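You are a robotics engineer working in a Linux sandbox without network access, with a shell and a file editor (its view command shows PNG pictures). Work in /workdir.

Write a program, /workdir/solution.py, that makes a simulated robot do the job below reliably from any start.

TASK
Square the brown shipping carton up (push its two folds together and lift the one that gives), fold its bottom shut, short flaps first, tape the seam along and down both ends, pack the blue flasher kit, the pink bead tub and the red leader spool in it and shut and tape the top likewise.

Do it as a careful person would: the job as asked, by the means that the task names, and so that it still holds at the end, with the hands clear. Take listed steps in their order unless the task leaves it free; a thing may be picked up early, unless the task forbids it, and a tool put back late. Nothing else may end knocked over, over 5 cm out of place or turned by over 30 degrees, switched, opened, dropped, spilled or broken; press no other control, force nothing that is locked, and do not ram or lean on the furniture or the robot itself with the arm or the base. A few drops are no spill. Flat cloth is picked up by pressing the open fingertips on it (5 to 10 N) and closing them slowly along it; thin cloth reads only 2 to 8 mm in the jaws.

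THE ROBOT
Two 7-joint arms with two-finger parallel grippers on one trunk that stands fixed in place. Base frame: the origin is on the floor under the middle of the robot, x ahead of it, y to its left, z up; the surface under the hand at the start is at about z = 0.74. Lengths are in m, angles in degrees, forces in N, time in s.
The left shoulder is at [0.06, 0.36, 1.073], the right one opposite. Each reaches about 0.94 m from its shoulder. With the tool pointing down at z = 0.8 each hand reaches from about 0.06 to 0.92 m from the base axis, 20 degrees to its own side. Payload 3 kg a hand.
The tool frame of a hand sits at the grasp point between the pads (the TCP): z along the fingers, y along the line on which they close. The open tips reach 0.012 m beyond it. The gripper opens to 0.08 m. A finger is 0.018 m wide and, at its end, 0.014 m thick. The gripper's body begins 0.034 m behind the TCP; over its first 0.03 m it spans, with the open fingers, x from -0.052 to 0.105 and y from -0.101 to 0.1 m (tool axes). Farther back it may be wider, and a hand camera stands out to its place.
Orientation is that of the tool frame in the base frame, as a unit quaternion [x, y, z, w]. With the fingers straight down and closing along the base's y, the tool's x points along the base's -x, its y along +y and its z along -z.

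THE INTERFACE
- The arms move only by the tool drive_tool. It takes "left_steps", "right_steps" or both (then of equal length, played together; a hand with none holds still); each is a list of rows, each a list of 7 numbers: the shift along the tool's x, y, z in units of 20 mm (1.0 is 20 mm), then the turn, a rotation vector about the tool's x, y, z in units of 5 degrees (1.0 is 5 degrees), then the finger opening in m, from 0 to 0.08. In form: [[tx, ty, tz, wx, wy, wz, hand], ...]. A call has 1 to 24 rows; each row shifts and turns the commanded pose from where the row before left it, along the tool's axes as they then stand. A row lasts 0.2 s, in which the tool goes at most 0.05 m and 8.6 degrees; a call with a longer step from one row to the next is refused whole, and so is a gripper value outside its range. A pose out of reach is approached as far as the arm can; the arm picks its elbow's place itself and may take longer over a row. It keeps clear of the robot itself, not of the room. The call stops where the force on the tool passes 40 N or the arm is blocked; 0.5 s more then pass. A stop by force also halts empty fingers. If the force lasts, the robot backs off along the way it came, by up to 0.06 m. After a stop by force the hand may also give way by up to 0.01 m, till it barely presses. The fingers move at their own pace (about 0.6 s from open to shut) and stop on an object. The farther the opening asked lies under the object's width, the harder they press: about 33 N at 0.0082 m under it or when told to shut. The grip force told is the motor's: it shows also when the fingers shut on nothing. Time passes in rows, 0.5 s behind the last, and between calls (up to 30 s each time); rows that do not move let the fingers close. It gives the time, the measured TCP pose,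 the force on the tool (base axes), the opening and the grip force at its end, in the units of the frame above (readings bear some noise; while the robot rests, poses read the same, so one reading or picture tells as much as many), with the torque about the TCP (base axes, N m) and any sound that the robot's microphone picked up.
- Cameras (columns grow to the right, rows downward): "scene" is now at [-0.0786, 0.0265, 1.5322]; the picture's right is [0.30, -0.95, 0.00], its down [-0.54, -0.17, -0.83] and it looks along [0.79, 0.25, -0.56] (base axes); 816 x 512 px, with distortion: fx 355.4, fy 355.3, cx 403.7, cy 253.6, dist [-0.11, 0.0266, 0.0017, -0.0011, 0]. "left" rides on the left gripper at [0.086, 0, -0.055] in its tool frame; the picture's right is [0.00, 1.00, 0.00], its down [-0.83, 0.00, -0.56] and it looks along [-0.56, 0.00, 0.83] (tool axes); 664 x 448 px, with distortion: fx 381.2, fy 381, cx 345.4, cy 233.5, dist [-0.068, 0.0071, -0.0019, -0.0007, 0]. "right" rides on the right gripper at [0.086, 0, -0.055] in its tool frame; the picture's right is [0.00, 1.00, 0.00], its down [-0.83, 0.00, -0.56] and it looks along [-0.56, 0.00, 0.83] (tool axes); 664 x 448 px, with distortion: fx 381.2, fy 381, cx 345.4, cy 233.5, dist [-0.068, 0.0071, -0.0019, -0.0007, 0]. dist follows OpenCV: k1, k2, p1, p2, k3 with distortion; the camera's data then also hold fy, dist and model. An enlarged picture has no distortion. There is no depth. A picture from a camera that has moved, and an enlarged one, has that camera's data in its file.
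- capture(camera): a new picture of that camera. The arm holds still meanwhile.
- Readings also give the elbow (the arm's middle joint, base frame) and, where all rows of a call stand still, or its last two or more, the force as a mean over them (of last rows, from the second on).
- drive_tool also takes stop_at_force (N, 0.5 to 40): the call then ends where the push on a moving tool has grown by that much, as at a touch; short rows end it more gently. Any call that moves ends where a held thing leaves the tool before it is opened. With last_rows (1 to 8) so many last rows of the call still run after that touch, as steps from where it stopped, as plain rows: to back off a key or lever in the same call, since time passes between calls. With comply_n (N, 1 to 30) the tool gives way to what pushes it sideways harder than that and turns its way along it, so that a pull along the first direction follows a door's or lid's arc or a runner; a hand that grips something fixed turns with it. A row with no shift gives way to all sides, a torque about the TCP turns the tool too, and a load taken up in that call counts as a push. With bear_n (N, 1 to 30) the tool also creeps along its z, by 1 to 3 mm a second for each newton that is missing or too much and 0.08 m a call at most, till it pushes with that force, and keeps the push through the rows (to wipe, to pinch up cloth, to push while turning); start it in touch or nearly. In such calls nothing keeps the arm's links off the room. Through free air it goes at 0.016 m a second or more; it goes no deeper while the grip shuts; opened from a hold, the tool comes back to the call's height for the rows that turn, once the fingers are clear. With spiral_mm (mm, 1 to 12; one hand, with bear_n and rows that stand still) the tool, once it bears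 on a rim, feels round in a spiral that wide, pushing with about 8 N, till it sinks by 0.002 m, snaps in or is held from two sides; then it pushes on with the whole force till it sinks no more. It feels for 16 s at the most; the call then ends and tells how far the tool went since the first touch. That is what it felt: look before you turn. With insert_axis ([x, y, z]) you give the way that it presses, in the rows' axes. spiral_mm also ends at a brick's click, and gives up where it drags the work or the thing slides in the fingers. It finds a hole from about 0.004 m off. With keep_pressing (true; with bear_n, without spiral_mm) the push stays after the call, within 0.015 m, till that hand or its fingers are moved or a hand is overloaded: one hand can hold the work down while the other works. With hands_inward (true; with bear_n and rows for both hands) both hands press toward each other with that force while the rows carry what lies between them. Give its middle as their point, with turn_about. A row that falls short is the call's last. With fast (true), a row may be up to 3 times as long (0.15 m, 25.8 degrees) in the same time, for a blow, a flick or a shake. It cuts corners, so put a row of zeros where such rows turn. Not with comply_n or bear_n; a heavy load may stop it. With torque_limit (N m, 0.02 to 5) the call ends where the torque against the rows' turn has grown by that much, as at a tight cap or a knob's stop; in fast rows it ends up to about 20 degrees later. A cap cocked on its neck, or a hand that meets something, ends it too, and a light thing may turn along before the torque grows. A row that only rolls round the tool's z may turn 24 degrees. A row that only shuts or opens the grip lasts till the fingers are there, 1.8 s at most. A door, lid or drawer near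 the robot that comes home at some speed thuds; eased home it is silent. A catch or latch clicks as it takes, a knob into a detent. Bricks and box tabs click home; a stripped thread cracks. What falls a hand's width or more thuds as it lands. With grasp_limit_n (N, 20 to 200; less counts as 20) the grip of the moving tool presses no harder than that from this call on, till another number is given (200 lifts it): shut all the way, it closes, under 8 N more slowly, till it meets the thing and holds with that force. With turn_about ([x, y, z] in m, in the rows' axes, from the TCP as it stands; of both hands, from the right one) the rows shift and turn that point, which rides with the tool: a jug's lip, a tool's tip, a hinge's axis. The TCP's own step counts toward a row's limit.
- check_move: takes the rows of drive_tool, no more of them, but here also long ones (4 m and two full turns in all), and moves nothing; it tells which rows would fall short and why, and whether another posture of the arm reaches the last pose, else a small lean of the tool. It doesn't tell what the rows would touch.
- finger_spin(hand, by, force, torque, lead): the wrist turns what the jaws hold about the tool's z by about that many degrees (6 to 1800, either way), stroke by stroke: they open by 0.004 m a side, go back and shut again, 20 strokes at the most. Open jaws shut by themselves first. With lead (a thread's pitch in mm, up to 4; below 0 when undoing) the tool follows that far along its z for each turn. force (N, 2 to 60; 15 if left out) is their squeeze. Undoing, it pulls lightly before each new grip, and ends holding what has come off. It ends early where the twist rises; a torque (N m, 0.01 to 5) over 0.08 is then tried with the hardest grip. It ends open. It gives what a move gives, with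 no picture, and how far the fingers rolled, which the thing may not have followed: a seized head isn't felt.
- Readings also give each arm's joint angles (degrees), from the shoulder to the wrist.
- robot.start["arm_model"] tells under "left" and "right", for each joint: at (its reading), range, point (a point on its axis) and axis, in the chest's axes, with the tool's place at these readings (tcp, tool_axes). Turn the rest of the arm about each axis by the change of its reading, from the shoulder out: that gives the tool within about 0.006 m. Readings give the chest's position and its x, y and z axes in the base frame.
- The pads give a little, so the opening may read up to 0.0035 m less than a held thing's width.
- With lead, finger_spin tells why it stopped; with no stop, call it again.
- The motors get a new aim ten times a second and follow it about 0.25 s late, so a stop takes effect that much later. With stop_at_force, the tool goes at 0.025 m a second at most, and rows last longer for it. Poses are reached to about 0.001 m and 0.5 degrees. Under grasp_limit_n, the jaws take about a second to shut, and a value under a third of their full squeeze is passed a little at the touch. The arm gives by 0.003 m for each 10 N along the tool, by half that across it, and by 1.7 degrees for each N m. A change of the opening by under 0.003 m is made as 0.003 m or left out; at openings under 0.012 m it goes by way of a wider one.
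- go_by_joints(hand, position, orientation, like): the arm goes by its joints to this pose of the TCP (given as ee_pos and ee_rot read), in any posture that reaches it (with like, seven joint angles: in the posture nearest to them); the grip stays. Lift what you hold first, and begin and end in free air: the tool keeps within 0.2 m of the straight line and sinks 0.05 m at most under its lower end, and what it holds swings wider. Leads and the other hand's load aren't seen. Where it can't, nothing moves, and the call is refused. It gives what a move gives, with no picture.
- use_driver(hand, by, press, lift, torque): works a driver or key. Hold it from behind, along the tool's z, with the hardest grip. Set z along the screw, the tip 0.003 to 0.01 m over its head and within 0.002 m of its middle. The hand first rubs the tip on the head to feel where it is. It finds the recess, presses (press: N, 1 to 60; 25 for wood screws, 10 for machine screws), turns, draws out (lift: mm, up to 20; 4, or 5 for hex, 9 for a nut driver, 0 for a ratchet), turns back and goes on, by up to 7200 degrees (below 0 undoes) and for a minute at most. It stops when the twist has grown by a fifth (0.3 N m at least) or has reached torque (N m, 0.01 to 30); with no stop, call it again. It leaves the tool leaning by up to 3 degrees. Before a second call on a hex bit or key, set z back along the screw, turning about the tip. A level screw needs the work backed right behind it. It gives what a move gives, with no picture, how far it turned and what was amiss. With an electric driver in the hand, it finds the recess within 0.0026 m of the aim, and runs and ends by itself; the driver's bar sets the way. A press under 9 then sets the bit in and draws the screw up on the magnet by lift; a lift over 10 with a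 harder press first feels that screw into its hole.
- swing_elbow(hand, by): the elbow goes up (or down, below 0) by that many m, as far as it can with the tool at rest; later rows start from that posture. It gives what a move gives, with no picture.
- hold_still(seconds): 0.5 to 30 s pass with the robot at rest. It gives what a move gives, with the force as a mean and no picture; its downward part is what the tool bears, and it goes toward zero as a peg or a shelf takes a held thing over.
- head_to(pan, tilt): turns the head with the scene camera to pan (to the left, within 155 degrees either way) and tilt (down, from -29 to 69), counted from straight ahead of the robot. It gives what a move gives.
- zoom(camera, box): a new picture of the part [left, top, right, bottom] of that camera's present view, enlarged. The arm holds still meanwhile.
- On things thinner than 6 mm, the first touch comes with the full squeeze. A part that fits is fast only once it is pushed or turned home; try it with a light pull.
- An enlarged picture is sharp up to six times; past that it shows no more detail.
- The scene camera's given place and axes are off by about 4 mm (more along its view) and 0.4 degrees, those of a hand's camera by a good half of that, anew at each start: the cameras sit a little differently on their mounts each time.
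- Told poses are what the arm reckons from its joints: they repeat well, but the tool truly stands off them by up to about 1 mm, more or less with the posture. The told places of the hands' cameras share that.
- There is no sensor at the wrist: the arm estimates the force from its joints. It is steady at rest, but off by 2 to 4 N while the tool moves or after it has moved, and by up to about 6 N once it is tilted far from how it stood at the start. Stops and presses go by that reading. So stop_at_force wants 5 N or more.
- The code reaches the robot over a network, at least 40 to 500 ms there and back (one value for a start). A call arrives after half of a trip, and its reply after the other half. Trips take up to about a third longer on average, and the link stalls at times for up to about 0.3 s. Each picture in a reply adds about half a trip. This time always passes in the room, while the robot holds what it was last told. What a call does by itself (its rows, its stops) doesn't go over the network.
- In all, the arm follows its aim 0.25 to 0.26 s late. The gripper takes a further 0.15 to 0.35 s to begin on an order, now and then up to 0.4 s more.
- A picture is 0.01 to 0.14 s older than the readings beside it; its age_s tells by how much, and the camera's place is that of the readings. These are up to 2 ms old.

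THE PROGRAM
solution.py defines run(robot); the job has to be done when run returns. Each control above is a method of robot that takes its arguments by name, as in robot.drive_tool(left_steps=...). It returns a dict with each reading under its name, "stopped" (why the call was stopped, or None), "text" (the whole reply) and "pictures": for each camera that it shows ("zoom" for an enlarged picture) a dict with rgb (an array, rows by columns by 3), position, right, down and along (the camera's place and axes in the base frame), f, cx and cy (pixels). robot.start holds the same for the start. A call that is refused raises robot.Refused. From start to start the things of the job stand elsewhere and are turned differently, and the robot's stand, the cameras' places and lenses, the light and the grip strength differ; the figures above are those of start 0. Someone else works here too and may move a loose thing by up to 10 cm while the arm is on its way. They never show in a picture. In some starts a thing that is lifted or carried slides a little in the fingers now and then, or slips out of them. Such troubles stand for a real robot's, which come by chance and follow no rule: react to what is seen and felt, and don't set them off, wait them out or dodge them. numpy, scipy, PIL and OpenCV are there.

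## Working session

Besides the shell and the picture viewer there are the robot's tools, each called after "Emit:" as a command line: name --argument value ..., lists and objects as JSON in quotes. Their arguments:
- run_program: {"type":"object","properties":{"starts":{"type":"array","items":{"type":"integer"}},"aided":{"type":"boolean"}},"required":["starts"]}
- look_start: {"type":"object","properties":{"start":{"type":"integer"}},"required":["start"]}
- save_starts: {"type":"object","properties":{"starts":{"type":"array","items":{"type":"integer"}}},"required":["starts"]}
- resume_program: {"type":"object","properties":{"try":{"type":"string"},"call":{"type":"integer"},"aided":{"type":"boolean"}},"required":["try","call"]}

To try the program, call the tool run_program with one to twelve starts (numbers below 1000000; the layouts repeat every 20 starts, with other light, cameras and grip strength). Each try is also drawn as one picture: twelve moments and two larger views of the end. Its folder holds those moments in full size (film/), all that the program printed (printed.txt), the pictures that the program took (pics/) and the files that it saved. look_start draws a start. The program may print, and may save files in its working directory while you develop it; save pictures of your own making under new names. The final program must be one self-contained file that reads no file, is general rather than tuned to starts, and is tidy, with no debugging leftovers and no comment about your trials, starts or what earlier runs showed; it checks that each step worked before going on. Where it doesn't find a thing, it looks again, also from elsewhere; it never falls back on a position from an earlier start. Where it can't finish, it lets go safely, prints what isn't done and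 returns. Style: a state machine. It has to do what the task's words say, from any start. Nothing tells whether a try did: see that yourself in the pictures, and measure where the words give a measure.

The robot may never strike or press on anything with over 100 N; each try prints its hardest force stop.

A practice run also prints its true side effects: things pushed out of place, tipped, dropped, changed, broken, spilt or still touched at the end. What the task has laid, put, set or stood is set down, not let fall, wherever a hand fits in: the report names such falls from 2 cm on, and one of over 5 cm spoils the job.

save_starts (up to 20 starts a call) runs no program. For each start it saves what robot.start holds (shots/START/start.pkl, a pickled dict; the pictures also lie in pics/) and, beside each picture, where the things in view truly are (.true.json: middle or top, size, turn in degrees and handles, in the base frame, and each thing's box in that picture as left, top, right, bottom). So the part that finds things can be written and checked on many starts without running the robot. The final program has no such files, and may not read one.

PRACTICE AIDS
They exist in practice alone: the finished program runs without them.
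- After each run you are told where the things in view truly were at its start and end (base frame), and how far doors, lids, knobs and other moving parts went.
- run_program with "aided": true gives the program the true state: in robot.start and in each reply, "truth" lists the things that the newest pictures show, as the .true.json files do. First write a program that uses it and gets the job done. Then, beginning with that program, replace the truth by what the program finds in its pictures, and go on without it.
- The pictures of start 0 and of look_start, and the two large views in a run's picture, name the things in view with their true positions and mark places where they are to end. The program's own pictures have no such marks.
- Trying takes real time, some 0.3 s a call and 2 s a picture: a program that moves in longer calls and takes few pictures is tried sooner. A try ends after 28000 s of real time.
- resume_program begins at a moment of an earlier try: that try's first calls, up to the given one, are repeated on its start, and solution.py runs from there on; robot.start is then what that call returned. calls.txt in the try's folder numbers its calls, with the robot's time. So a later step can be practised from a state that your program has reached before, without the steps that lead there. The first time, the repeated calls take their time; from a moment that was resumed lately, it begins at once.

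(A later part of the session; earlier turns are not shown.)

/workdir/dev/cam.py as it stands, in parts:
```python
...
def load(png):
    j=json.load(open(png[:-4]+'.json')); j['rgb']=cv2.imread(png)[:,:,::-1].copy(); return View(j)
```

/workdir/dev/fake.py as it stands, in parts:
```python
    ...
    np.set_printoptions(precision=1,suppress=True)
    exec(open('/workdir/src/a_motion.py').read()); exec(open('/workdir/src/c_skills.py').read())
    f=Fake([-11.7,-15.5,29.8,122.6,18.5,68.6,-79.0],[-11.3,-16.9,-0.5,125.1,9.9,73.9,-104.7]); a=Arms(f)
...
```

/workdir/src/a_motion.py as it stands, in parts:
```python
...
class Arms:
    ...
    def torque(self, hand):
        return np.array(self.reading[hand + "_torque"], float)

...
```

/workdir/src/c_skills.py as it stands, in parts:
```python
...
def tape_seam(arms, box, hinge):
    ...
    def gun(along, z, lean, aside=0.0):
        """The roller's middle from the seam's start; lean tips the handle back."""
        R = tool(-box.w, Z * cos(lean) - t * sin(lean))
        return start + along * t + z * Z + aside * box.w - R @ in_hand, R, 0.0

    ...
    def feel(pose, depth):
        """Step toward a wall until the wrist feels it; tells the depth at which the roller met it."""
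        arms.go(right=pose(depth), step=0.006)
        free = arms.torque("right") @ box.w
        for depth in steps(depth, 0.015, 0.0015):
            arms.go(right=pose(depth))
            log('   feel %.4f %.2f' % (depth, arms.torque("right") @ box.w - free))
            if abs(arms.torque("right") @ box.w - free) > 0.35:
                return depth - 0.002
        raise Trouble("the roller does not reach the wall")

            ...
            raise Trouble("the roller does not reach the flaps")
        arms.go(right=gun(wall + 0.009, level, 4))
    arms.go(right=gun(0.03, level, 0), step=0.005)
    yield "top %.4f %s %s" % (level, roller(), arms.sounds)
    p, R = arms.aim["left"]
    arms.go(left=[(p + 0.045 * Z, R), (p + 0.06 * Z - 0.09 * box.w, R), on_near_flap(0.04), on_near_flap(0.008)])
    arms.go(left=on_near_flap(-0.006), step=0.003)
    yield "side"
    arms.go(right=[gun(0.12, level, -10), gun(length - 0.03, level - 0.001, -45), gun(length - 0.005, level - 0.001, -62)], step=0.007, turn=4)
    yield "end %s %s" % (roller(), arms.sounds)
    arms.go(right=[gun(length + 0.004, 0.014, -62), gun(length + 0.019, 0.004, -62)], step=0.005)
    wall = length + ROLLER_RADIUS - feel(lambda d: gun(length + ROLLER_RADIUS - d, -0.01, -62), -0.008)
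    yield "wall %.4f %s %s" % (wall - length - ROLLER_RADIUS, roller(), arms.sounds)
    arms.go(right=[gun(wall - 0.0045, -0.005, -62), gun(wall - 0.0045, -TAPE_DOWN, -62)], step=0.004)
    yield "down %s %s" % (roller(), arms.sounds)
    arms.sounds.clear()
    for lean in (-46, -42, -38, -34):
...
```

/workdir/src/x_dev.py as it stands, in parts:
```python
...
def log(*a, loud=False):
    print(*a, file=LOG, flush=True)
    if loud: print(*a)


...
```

```bash
cd /workdir; cat dev/cam.py dev/lay.py dev/edge.py dev/k5.py dev/col.py dev/mont.py; ls shots/0 shots/0/pics; ls runs | tail -12; find runs -name 'look_*.pkl' | sort | tail -50
```

```text
import pickle,sys,json
sys.path.insert(0,'/workdir/dev')
from base import *
class View:
    def __init__(s,pic):
        s.rgb=pic['rgb']; s.p=np.array(pic['position'],float); s.R=np.array([pic['right'],pic['down'],pic['along']],float)
        s.K=np.array([[pic['f'],0,pic['cx']],[0,pic.get('fy',pic['f']),pic['cy']],[0,0,1.0]]); s.d=np.array(pic.get('dist',[0]*5),float)
    def project(s,P):
        Q=(np.asarray(P,float)-s.p)@s.R.T
        x,y=Q[...,0]/Q[...,2],Q[...,1]/Q[...,2]; r=x*x+y*y; k1,k2,p1,p2,k3=s.d
        return np.stack([s.K[0,0]*(x*k+2*p1*x*y+p2*(r+2*x*x))+s.K[0,2],s.K[1,1]*(y*k+p1*(r+2*y*y)+2*p2*x*y)+s.K[1,2]],-1)
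    def plan(s,z,x0,x1,y0,y1,px):
        x,y=np.meshgrid(np.arange(x1,x0,-px),np.arange(y1,y0,-px),indexing='ij')
        m=s.project(np.stack([x,y,np.full_like(x,z)],-1)).astype(np.float32)
        return cv2.remap(s.rgb,m[...,0],m[...,1],cv2.INTER_LINEAR)
def load(png):
    j=json.load(open(png[:-4]+'.json')); j['rgb']=cv2.imread(png)[:,:,::-1].copy(); return View(j)
import json,glob,sys
sys.path.insert(0,'/workdir/dev')
from base import *
def things(s):
    d={}
    for f in sorted(glob.glob(f'/workdir/shots/{s}/pics/*.true.json')):
        for t in json.load(open(f))['things']: d[t['name']]=t
    return d
if __name__=='__main__':
  for s in range(20):
    d=things(s); f=lambda n:('(%.2f,%.2f)%4.0f'%(*d[n]['centre'][:2],d[n]['yaw']) if n in d else '      ?         ')
    print(s,'C',f('brown shipping carton'),d['brown shipping carton']['size'] if 'brown shipping carton' in d else '','kit',f('blue flasher kit'),'tub',f('pink bead tub')[:11],'spool',f('red leader spool')[:11],'gun',f('red tape gun'),'leaf',f('carton leaflet'))
from cam import *
from lay import things
for s in range(20):
    S=pickle.load(open(f'/workdir/shots/{s}/start.pkl','rb')); v=View(S['pictures']['scene'])
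    im=v.plan(TABLE,0.1,0.7,-0.4,0.3,0.002).astype(float)
    g=(im[...,1]>im[...,0]*1.06)&(im[...,1]>im[...,2]*1.02)&(im.sum(-1)>60)
    g=cv2.morphologyEx(g.astype(np.uint8),cv2.MORPH_OPEN,np.ones((5,5),np.uint8))
    n,l,st,_=cv2.connectedComponentsWithStats(g); g=l==1+np.argmax(st[1:,4])
    c=np.where(g.any(0))[0]; x=0.7-0.002*(g.shape[0]-1-np.argmax(g[::-1],0))[c]; y=0.3-0.002*c
    k=np.ones(len(x),bool)
    for _ in range(6):
        p=np.polyfit(y[k],x[k],1); r=x-np.polyval(p,y); k=r<max(0.003,np.percentile(r,60))
    a=-math.degrees(math.atan(p[0])); Q=rot(Z,-a)
    d=things(s); f=lambda n:('(%.2f,%.2f)%4.0f'%(*(Q@(np.array(d[n]['centre'])-[p[1],0,0]))[:2],d[n]['yaw']-a) if n in d else '      ?         ')
    print(s,'edge %.3f %.0f'%(p[1],a),'C',f('brown shipping carton'),'tub',f('pink bead tub')[:11],'gun',f('red tape gun'),'leaf',f('carton leaflet'))
print(S['pictures']['scene'].keys())
from kin import *
from multiprocessing import Pool
ARM={'left':LA,'right':RA}
def seed(h,p,R):
    a=az((p-0.2*R[:,2])[:2]-SHOULDER[h])
    return [SIDE[h]*a,10,0,110,0,60,SIDE[h]*(a-split(h,p,R)[2])]
def margin(h,ps,ds=(0,),n=3,verbose=False):
    A=ARM[h]; best=-1
    for d in ds:
        q0=np.array(seed(h,ps[0][0],ps[0][1]),float); q0[0]-=d; q0[2]+=d
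        q,e,an,_=A.ik(ps[0][0],ps[0][1],np.clip(q0,A.rng[:,0],A.rng[:,1]),it=50)
        o=A.follow(ps,q,verbose,n=n)
        m=min(min(x[3],x[0][3]-30) for x in o) if max(x[1] for x in o)<0.002 and max(x[2] for x in o)<1 else -1
        best=max(best,m)
    return best
def gp(P,t,ph,gam):
    p,R,_=gunpose(P,-Z,t,ph)
    return p,R@rot(Y,-gam)
def path(C,t,H,gam,lean0=4,lean1=-48):
    E0=C-0.1135*t+H*Z; E1=C+0.1135*t+H*Z
    return [gp(E0-0.03*t+0.03*Z,t,lean0,gam),gp(E0-0.02*t-0.045*Z,t,lean0,gam),gp(E0+0.012*Z,t,lean0,gam),gp(C+(H+0.012)*Z,t,-10,gam),gp(E1+0.012*Z,t,lean1,gam),gp(E1+0.012*t-0.05*Z,t,lean1,gam),gp(E1+0.04*t-0.04*Z,t,-35,gam)]
def f(a):
    gam,cx,cy,z=a
    return min(margin('right',path(np.array([cx,cy,TABLE]),rot(Z,z)@X,H,gam),n=2) for H in (0.179,0.107))
if __name__=='__main__':
  print(gp(np.zeros(3),-X,0,25)[1][:,2])
  with Pool(2) as P:
    zs=(195,210,225,240,255,270)
    for gam in (0,25):
      for cx in (0.40,0.45,0.52):
        print('gam',gam,'cx',cx,' | '.join('cy %.2f '%cy+' '.join('%3d'%m for m in P.map(f,[(gam,cx,cy,z) for z in zs])) for cy in (-0.12,-0.06,0.0)))
from base import *
def _box(lo,hi,s=0.004):
    ax=[np.linspace(a,b,max(2,int((b-a)/s)+1)) for a,b in zip(lo,hi)]
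    P=np.stack(np.meshgrid(*ax,indexing='ij'),-1).reshape(-1,3)
    return P[(np.isclose(P,lo)|np.isclose(P,hi)).any(1)]
def hand(gap=0):
    g=gap/2
    f=np.vstack([_box([-0.009,g,-0.006],[0.009,g+0.014,0.012],0.003),_box([-0.0105,g+0.003,-0.034],[0.0105,g+0.026,-0.018]),_box([-0.01,g,-0.018],[0.01,g+0.019,-0.006])])
    cam=_box([-0.016,-0.021,-0.009],[0.016,0.021,0.009])@np.array([[0.826,0,0.563],[0,1,0],[-0.563,0,0.826]])+[0.093,0,-0.068]
    a=np.linspace(0,6.28,40)
    l7=np.array([[0.046*math.cos(t),0.046*math.sin(t),z] for t in a for z in np.linspace(-0.11,-0.26,20)])
    return dict(finger=np.vstack([f,f*[1,-1,1]]),body=np.vstack([_box([-0.02,-0.102,-0.06],[0.02,0.102,-0.034]),_box([-0.032,-0.102,-0.11],[0.032,0.102,-0.06],0.006)]),
        black=_box([-0.053,-0.02,-0.082],[-0.03,0.02,-0.046]),cam=np.vstack([cam,_box([0.03,-0.015,-0.11],[0.09,0.015,-0.085])]),l7=l7)
def sd(P,c,R,h):
    q=np.abs((P-c)@R)-h
    return (np.linalg.norm(np.maximum(q,0),axis=1)+np.minimum(q.max(1),0)).min()
def plates(H,ang):
    """Carton frame: x=w (away), y=u (left); H = height of the upper crease; ang=(left,right,near,far) inward flap angles."""
    out={}
    for name,n,half,ln,dz,a in (('L',Y,0.1117,0.075,-0.003,ang[0]),('R',-Y,0.1117,0.075,-0.003,ang[1]),('N',-X,0.0767,0.11,0.001,ang[2]),('F',X,0.0767,0.11,0.001,ang[3])):
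        t=np.cross(Z,n)
        out['w'+name]=(n*half+Z*(H+dz)/2,np.column_stack([n,t,Z]),np.array([0.0018,ln,(H+dz)/2]))
        e=Z*cos(a)-n*sin(a)
        out['f'+name]=(n*half+Z*(H+dz)+e*0.0375,np.column_stack([np.cross(t,e),t,e]),np.array([0.0018,ln-0.003,0.0375]))
    out['table']=(-Z*0.05,np.eye(3),np.array([1,1,0.05]))
    return out
def check(p,R,gap,pl,lim=0.012):
    s=[]
    for k,P in hand(gap).items():
        W=P@R.T+p
        for n,b in pl.items():
            d=sd(W,*b)
            if d<lim: s.append('%s-%s %.0f'%(k,n,d*1000))
    return ', '.join(s)
from scipy.spatial import cKDTree
def hh(A,B,lim=0.03):
    s=[]
    for k,P in hand(A[2]).items():
        T=cKDTree(P@A[1].T+A[0])
        for n,Q in hand(B[2]).items():
            d=T.query(Q@B[1].T+B[0])[0].min()
            if d<lim: s.append('%s/%s %.0f'%(k,n,d*1000))
    return ', '.join(s)
import sys,cv2,numpy as np
out=sys.argv[1]; cols=int(sys.argv[2]); fs=sys.argv[3:]
ims=[cv2.imread(f) for f in fs]
h=max(i.shape[0] for i in ims); w=max(i.shape[1] for i in ims)
t=[]
for f,i in zip(fs,ims):
    a=np.zeros((h,w,3),np.uint8); a[:i.shape[0],:i.shape[1]]=i
    cv2.putText(a,f.split('/')[-1],(5,22),0,0.7,(0,255,255),2); t.append(a)
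while len(t)%cols: t.append(np.zeros((h,w,3),np.uint8))
m=np.vstack([np.hstack(t[k:k+cols]) for k in range(0,len(t),cols)])
s=min(1,1400/m.shape[1],1000/m.shape[0])
cv2.imwrite(out,cv2.resize(m,None,fx=s,fy=s,interpolation=cv2.INTER_AREA))
shots/0:
pics
start.pkl

shots/0/pics:
000_left.json
000_left.png
000_left.true.json
000_right.json
000_right.png
000_right.true.json
000_scene.json
000_scene.png
000_scene.true.json
045_start0
046_start0
047_start0
048_start0
049_start0
050_start0
051_start0
052_start0
053_start0
054_start0
055_start0
056_start0
runs/047_start0/look_005_flat.pkl
runs/048_start0/look_005_flat.pkl
runs/048_start0/look_028_lying.pkl
runs/048_start0/look_040_bottom_open.pkl
runs/048_start0/look_051_bottom_short.pkl
runs/048_start0/look_062_bottom_yawed.pkl
runs/048_start0/look_076_bottom_far.pkl
runs/049_start0/look_004_bottom_short.pkl
runs/049_start0/look_030_bottom_long.pkl
runs/050_start0/look_004_bottom_short.pkl
runs/050_start0/look_030_bottom_long.pkl
runs/050_start0/look_042_bottom_roof.pkl
runs/052_start0/look_006_bottom_taped.pkl
runs/052_start0/look_019_bottom_back.pkl
runs/052_start0/look_033_lying_shut.pkl
runs/052_start0/look_047_top_empty.pkl
runs/052_start0/look_060_top_pack0.pkl
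runs/052_start0/look_077_top_pack1.pkl
runs/052_start0/look_094_top_pack2.pkl
runs/052_start0/look_112_top_packed.pkl
runs/052_start0/look_123_top_open.pkl
runs/053_start0/look_006_top_open.pkl
runs/053_start0/look_019_top_short_spread.pkl
runs/053_start0/look_030_top_short.pkl
runs/053_start0/look_058_top_long.pkl
runs/053_start0/look_071_top_roof.pkl
runs/053_start0/look_104_end.pkl
runs/056_start0/look_055_end.pkl
```

```bash
cd /workdir; python3 - <<'E'
import json
d=json.load(open('shots/0/pics/000_scene.true.json'))
print(type(d))
for t in (d if isinstance(d,list) else d.get('things',d)): print(t)
E
```

```text
<class 'dict'>
{'name': 'brown shipping carton', 'centre': [0.587, -0.047, 0.742], 'size': [0.22, 0.101, 0.004], 'yaw': -85.0, 'tilt': 0, 'foot_top_z': [0.74, 0.743]}
{'name': 'blue flasher kit', 'centre': [0.748, 0.19, 0.755], 'size': [0.12, 0.05, 0.03], 'yaw': 27.0, 'tilt': 0, 'foot_top_z': [0.74, 0.77], 'box': [422, 292, 447, 326]}
{'name': 'brown shipping carton inside', 'top': [0.543, -0.051, 0.818], 'size': [0.208, 0.138], 'yaw': -85.0}
{'name': 'pink bead tub', 'centre': [0.622, 0.13, 0.757], 'size': [0.052, 0.052, 0.034], 'yaw': -90.0, 'tilt': 0, 'foot_top_z': [0.74, 0.774], 'box': [435, 330, 454, 351]}
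{'name': 'red leader spool', 'centre': [0.499, 0.186, 0.756], 'size': [0.056, 0.056, 0.032], 'yaw': -101.0, 'tilt': 0, 'foot_top_z': [0.74, 0.772], 'box': [403, 358, 424, 383]}
{'name': 'brown shipping carton back wall', 'centre': [0.6, -0.196, 0.751], 'moves': 'turns', 'axis': [-1.0, -0.09, 0.0], 'pivot': [0.61, -0.306, 0.749], 'now': 178.0, 'shut_open': [90.0, 0.0], 'box': [518, 351, 610, 401]}
{'name': 'brown shipping carton back bottom flap', 'centre': [0.512, -0.204, 0.751], 'handles': [[0.485, -0.242, 0.751]], 'moves': 'turns', 'axis': [0.09, -1.0, 0.0], 'pivot': [0.55, -0.201, 0.751], 'now': 0.0, 'shut_open': [90.0, 0.0], 'box': [520, 381, 615, 429]}
{'name': 'brown shipping carton back top flap', 'centre': [0.689, -0.189, 0.751], 'handles': [[0.718, -0.186, 0.751]], 'moves': 'turns', 'axis': [-0.09, 1.0, 0.0], 'pivot': [0.651, -0.192, 0.751], 'now': 0.0, 'shut_open': [90.0, 0.0], 'box': [518, 332, 599, 368]}
{'name': 'brown shipping carton front bottom flap', 'centre': [0.499, -0.055, 0.742], 'handles': [[0.466, -0.022, 0.742]], 'moves': 'turns', 'axis': [-0.09, 1.0, 0.0], 'pivot': [0.537, -0.051, 0.742], 'now': 0.0, 'shut_open': [90.0, 0.0], 'box': [460, 385, 550, 419]}
{'name': 'brown shipping carton left wall', 'centre': [0.584, -0.012, 0.748], 'moves': 'turns', 'axis': [-1.0, -0.09, 0.0], 'pivot': [0.591, -0.087, 0.749], 'now': 2.0, 'shut_open': [90.0, 0.0], 'box': [462, 346, 521, 384]}
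{'name': 'brown shipping carton left bottom flap', 'centre': [0.5, -0.019, 0.748], 'handles': [[0.472, -0.046, 0.749]], 'moves': 'turns', 'axis': [0.09, -1.0, 0.03], 'pivot': [0.538, -0.016, 0.748], 'now': 0.0, 'shut_open': [90.0, 0.0], 'box': [461, 374, 521, 410]}
{'name': 'brown shipping carton front top flap', 'centre': [0.676, -0.039, 0.742], 'handles': [[0.706, -0.037, 0.742]], 'moves': 'turns', 'axis': [0.09, -1.0, 0.0], 'pivot': [0.638, -0.043, 0.742], 'now': 0.0, 'shut_open': [90.0, 0.0], 'box': [466, 336, 521, 355]}
{'name': 'brown shipping carton left top flap', 'centre': [0.669, -0.005, 0.748], 'handles': [[0.699, -0.002, 0.748]], 'moves': 'turns', 'axis': [-0.09, 1.0, -0.03], 'pivot': [0.631, -0.008, 0.748], 'now': 0.0, 'shut_open': [90.0, 0.0], 'box': [466, 328, 518, 355]}
{'name': 'red tape gun', 'centre': [0.625, -0.404, 0.769], 'size': [0.307, 0.125, 0.058], 'yaw': 8.0, 'tilt': 0, 'foot_top_z': [0.74, 0.798], 'handles': [[0.534, -0.434, 0.769]], 'box': [608, 331, 683, 443]}
{'name': 'carton leaflet', 'centre': [0.955, -0.16, 0.873], 'size': [0.42, 0.193, 0.265], 'yaw': -99.0, 'tilt': 0, 'foot_top_z': [0.74, 1.005], 'box': [480, 205, 619, 332]}
```

```bash
cd /workdir; cat > dev/showlook.py <<'E'
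import sys,pickle,cv2,numpy as np
rows=[]
for f in sys.argv[2:]:
    tag,pics,truth=pickle.load(open(f,'rb'))
    ims=[cv2.resize(pics[c]['rgb'][:,:,::-1],(int(pics[c]['rgb'].shape[1]*300/pics[c]['rgb'].shape[0]),300),interpolation=cv2.INTER_AREA) for c in ('left','scene','right')]
    r=np.hstack(ims); cv2.putText(r,tag,(5,20),0,0.7,(0,255,255),2); rows.append(r)
w=max(r.shape[1] for r in rows)
cv2.imwrite(sys.argv[1],np.vstack([np.pad(r,((0,0),(0,w-r.shape[1]),(0,0))) for r in rows]))
E
python3 dev/showlook.py /tmp/a.png runs/048_start0/look_005_flat.pkl runs/048_start0/look_028_lying.pkl runs/048_start0/look_040_bottom_open.pkl; python3 dev/showlook.py /tmp/b.png runs/050_start0/look_042_bottom_roof.pkl runs/052_start0/look_060_top_pack0.pkl runs/056_start0/look_055_end.pkl; python3 -c "
import pickle
t,p,tr=pickle.load(open('runs/048_start0/look_005_flat.pkl','rb'))
for c in p: print(c,{k:(v if k!='rgb' else v.shape) for k,v in p[c].items()})"
```

```text
left {'position': array([0.4993, 0.3329, 1.1883]), 'right': array([ 1.0e+00,  1.9e-03, -8.0e-04]), 'down': array([ 0.0019, -0.7193,  0.6947]), 'along': array([ 0.0008, -0.6947, -0.7193]), 'f': 381.2, 'cx': 345.4, 'cy': 233.5, 'fy': 381.0, 'dist': array([-0.068 ,  0.0071, -0.0019, -0.0007,  0.    ]), 'model': 'radial', 'age_s': 0.085, 'rgb': (448, 664, 3)}
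right {'position': array([ 0.4982, -0.4345,  1.1886]), 'right': array([-1.    ,  0.0063, -0.0018]), 'down': array([0.0032, 0.715 , 0.6992]), 'along': array([ 0.0057,  0.6991, -0.715 ]), 'f': 381.2, 'cx': 345.4, 'cy': 233.5, 'fy': 381.0, 'dist': array([-0.068 ,  0.0071, -0.0019, -0.0007,  0.    ]), 'model': 'radial', 'age_s': 0.08, 'rgb': (448, 664, 3)}
scene {'position': array([-0.0862, -0.    ,  1.5092]), 'right': array([-4.e-04, -1.e+00,  0.e+00]), 'down': array([-7.658e-01,  3.000e-04, -6.430e-01]), 'along': array([ 6.430e-01, -3.000e-04, -7.658e-01]), 'f': 741.3, 'cx': 397.0, 'cy': 316.4, 'age_s': 0.087, 'rgb': (510, 816, 3)}
```

View /tmp/a.png

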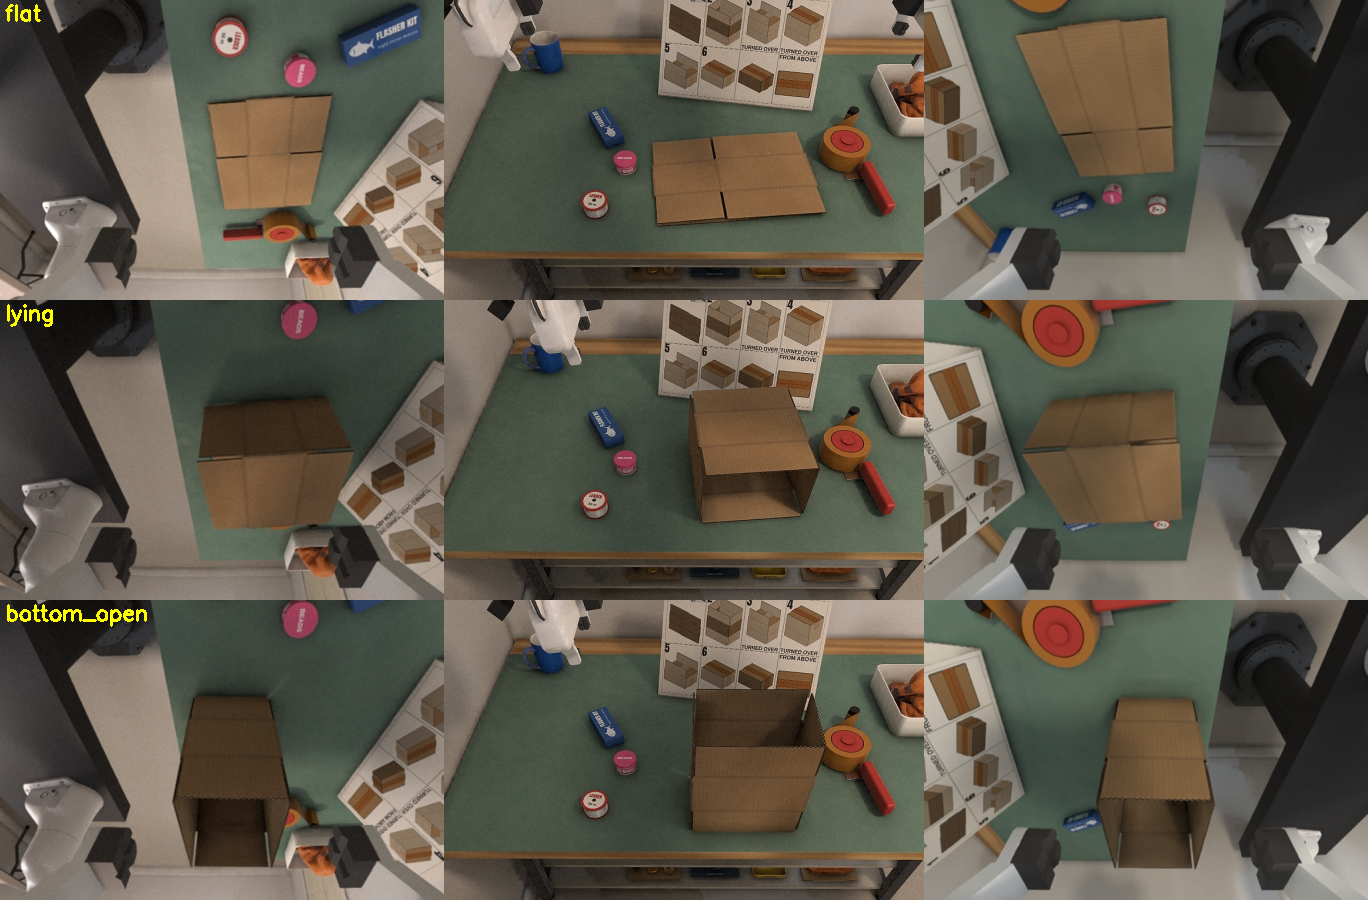

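View /tmp/b.png

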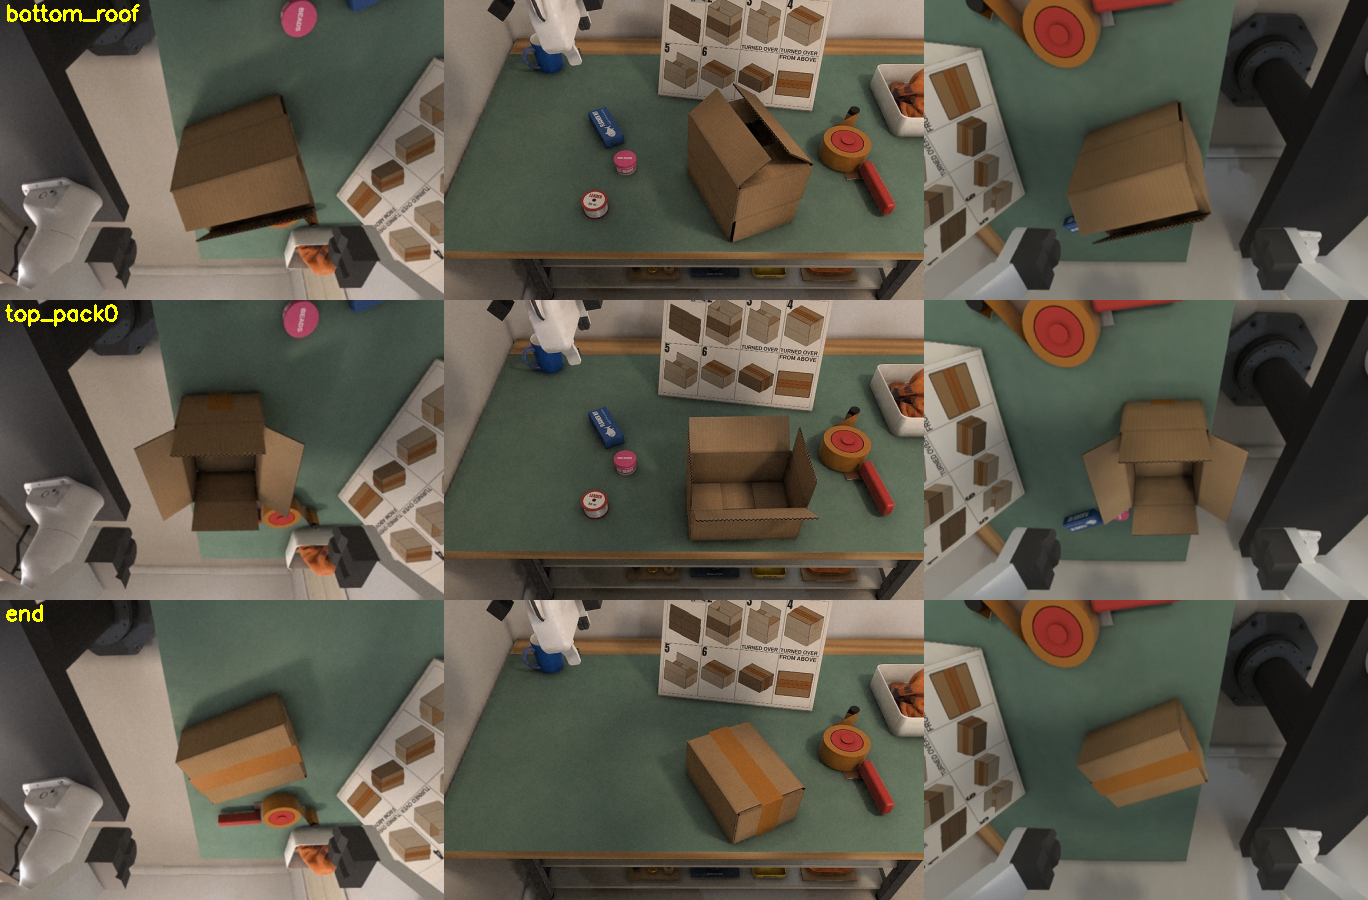

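```bash
cd /workdir; python3 - <<'E'
import re
s=open('src/c_skills.py').read()
s=s.replace("gun(length - 0.03, level - 0.001, -45), gun(length - 0.005, level - 0.001, -62)]","gun(length - 0.03, level, -45), gun(length - 0.005, level + 0.002, -62)]")
s=s.replace("            log('   feel %.4f %.2f' % (depth, arms.torque(\"right\") @ box.w - free))\n","")
open('src/c_skills.py','w').write(s)
E
cat dev/kin.py | head -60; python3 dev/lay.py; python3 dev/edge.py | cut -c1-20
```

```text
import pickle, sys
sys.path.insert(0,'/workdir/dev')
from base import *
S=pickle.load(open('/workdir/shots/0/start.pkl','rb'))
CH=np.array([0,0,1.0731])
def rodr(a,t):
    K=np.array([[0,-a[2],a[1]],[a[2],0,-a[0]],[-a[1],a[0],0]])
    return np.eye(3)+math.sin(t)*K+(1-math.cos(t))*K@K
class Arm:
    def __init__(s,h):
        m=S['arm_model'][h]; s.at=np.array(m['at']); s.rng=np.array(m['range']); s.pt=np.array(m['point'])+CH
        s.ax=np.array([unit(a) for a in m['axis']]); s.tcp=np.array(m['tcp'])+CH; s.R0=np.array(m['tool_axes']).T
    def fk(s,q):
        R=np.eye(3);t=np.zeros(3);P=[];A=[]
        for i in range(7):
            P.append(R@s.pt[i]+t);A.append(R@s.ax[i])
            r=rodr(s.ax[i],math.radians(q[i]-s.at[i]))
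            t=t+R@(s.pt[i]-r@s.pt[i]);R=R@r
        return R@s.tcp+t,R@s.R0,np.array(P),np.array(A)
    def ik(s,p,R,q0,it=60,centre=0.05):
        q=np.array(q0,float); mid=s.rng.mean(1); half=(s.rng[:,1]-s.rng[:,0])/2
        for k in range(it):
            x,Rx,P,A=s.fk(q)
            e=np.r_[p-x,0.3*Rot.from_matrix(R@Rx.T).as_rotvec()]
            J=np.vstack([np.cross(A,x-P).T,0.3*A.T])
            Ji=J.T@np.linalg.inv(J@J.T+1e-4*np.eye(6))
            g=-((q-mid)/half)**5*centre*10 if k<it-6 else np.zeros(7)
            d=Ji@e+(np.eye(7)-Ji@J)@g
            n=np.abs(d).max()
            if n>0.3:d*=0.3/n
            q=np.clip(q+np.degrees(d),s.rng[:,0],s.rng[:,1])
        x,Rx,P,A=s.fk(q)
        return q,np.linalg.norm(p-x),np.degrees(Rot.from_matrix(R@Rx.T).magnitude()),P
    def follow(s,poses,q0,verbose=True,n=6):
        q=np.array(q0,float);out=[]
        for p,R,*_ in poses:
            x,Rx,_,_=s.fk(q); rv=Rot.from_matrix(R@Rx.T).as_rotvec(); worst=999
            for k in range(1,n+1):
                q,e,a,P=s.ik(x+(p-x)*k/n,Rot.from_rotvec(rv*k/n).as_matrix()@Rx,q,it=14)
                worst=min(worst,np.minimum(q-s.rng[:,0],s.rng[:,1]-q).min())
            if verbose: print(np.round(p,3),np.round(q).astype(int),'err %.4f %.1f margin %.0f'%(e,a,worst),'elbow',np.round(P[3],2),'wrist',np.round(P[5],2))
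            out.append((q,e,a,worst))
        return out
LA,RA=Arm('left'),Arm('right')
0 C (0.59,-0.05) -85 [0.22, 0.101, 0.004] kit (0.75,0.19)  27 tub (0.62,0.13) spool (0.50,0.19) gun (0.62,-0.40)   8 leaf (0.95,-0.16) -99
1 C       ?           kit (0.64,0.16) -96 tub (0.51,0.19) spool (0.40,0.17) gun (0.54,-0.39)  10 leaf (0.86,-0.10)-100
2 C (0.55,0.00)-111 [0.22, 0.101, 0.004] kit (0.70,0.17) 100 tub (0.57,0.24) spool (0.48,0.23) gun (0.57,-0.35)   7 leaf (0.89,0.04) -83
3 C (0.59,0.00) -96 [0.22, 0.101, 0.004] kit (0.75,0.25)  48 tub (0.62,0.22) spool (0.54,0.19) gun (0.59,-0.38)   5 leaf       ?         
4 C (0.56,-0.05) -78 [0.22, 0.101, 0.004] kit (0.69,0.24) 104 tub (0.57,0.16) spool (0.47,0.12) gun (0.58,-0.41)  23 leaf (0.88,-0.06) -87
5 C (0.52,0.00) -93 [0.22, 0.101, 0.004] kit (0.69,0.20) 153 tub (0.58,0.21) spool (0.45,0.19) gun (0.57,-0.36)   4 leaf (0.87,-0.16) -85
6 C (0.56,-0.05) -83 [0.22, 0.101, 0.004] kit (0.66,0.24) -80 tub (0.59,0.12) spool (0.47,0.18) gun (0.57,-0.40)  11 leaf (0.89,-0.02)-102
7 C (0.57,0.05) -97 [0.22, 0.101, 0.004] kit (0.74,0.25) 178 tub (0.63,0.28) spool (0.51,0.23) gun (0.62,-0.32)  11 leaf (0.97,-0.01) -79
8 C (0.42,0.05) -95 [0.22, 0.101, 0.004] kit (0.57,0.29) -91 tub (0.46,0.24) spool (0.38,0.24) gun (0.49,-0.34)   6 leaf (0.81,0.10)-100
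9 C (0.44,-0.00) -94 [0.22, 0.101, 0.004] kit (0.59,0.21)-160 tub (0.46,0.21) spool (0.36,0.24) gun (0.48,-0.34)  13 leaf (0.81,-0.11)-105
10 C (0.50,0.08) -86 [0.22, 0.101, 0.004] kit (0.70,0.22)  94 tub (0.56,0.29) spool (0.47,0.28) gun (0.53,-0.32)   7 leaf (0.87,-0.09) -74
11 C (0.47,0.03) -97 [0.22, 0.101, 0.004] kit (0.59,0.24) -15 tub (0.48,0.23) spool (0.35,0.22) gun (0.47,-0.34)   3 leaf (0.79,-0.14) -79
12 C (0.49,-0.05) -77 [0.22, 0.101, 0.004] kit (0.63,0.14)-178 tub (0.50,0.19) spool (0.40,0.16) gun (0.55,-0.40)   7 leaf (0.83,-0.12) -91
13 C (0.42,-0.01) -90 [0.22, 0.101, 0.004] kit (0.56,0.20)  97 tub (0.47,0.21) spool (0.38,0.20) gun (0.46,-0.39)  10 leaf (0.80,-0.08) -90
14 C (0.46,-0.05) -97 [0.22, 0.101, 0.004] kit (0.65,0.14) -49 tub (0.50,0.14) spool (0.40,0.19) gun (0.52,-0.42)  16 leaf (0.82,-0.16) -90
15 C       ?           kit (0.65,0.17)-111 tub (0.55,0.20) spool (0.39,0.13) gun (0.49,-0.43)   6 leaf       ?         
16 C (0.45,0.06) -76 [0.22, 0.101, 0.004] kit (0.64,0.32) -54 tub (0.51,0.26) spool (0.41,0.23) gun (0.51,-0.30)  20 leaf (0.87,0.01) -74
17 C (0.40,0.06) -85 [0.22, 0.101, 0.004] kit (0.60,0.26)  66 tub (0.50,0.28) spool (0.38,0.29) gun (0.49,-0.30)  18 leaf (0.83,-0.02) -74
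18 C (0.57,-0.06) -93 [0.22, 0.101, 0.004] kit (0.71,0.13)-114 tub (0.61,0.14) spool (0.49,0.18) gun (0.58,-0.41)   2 leaf       ?         
19 C (0.42,0.05) -81 [0.22, 0.101, 0.004] kit (0.59,0.34)-140 tub (0.47,0.27) spool (0.38,0.26) gun       ?          leaf (0.77,0.04) -86
0 edge 0.390 -0 C (0
1 edge 0.294 0 C    
2 edge 0.346 0 C (0.
3 edge 0.396 -0 C (0
4 edge 0.342 0 C (0.
5 edge 0.343 0 C (0.
6 edge 0.340 0 C (0.
7 edge 0.392 0 C (0.
8 edge 0.248 0 C (0.
9 edge 0.248 -0 C (0
10 edge 0.348 0 C (0
11 edge 0.245 0 C (0
12 edge 0.290 -0 C (
13 edge 0.247 0 C (0
14 edge 0.299 -0 C (
15 edge 0.296 -0 C  
16 edge 0.300 0 C (0
17 edge 0.249 -0 C (
18 edge 0.392 0 C (0
19 edge 0.242 -0 C (
dict_keys(['position
```

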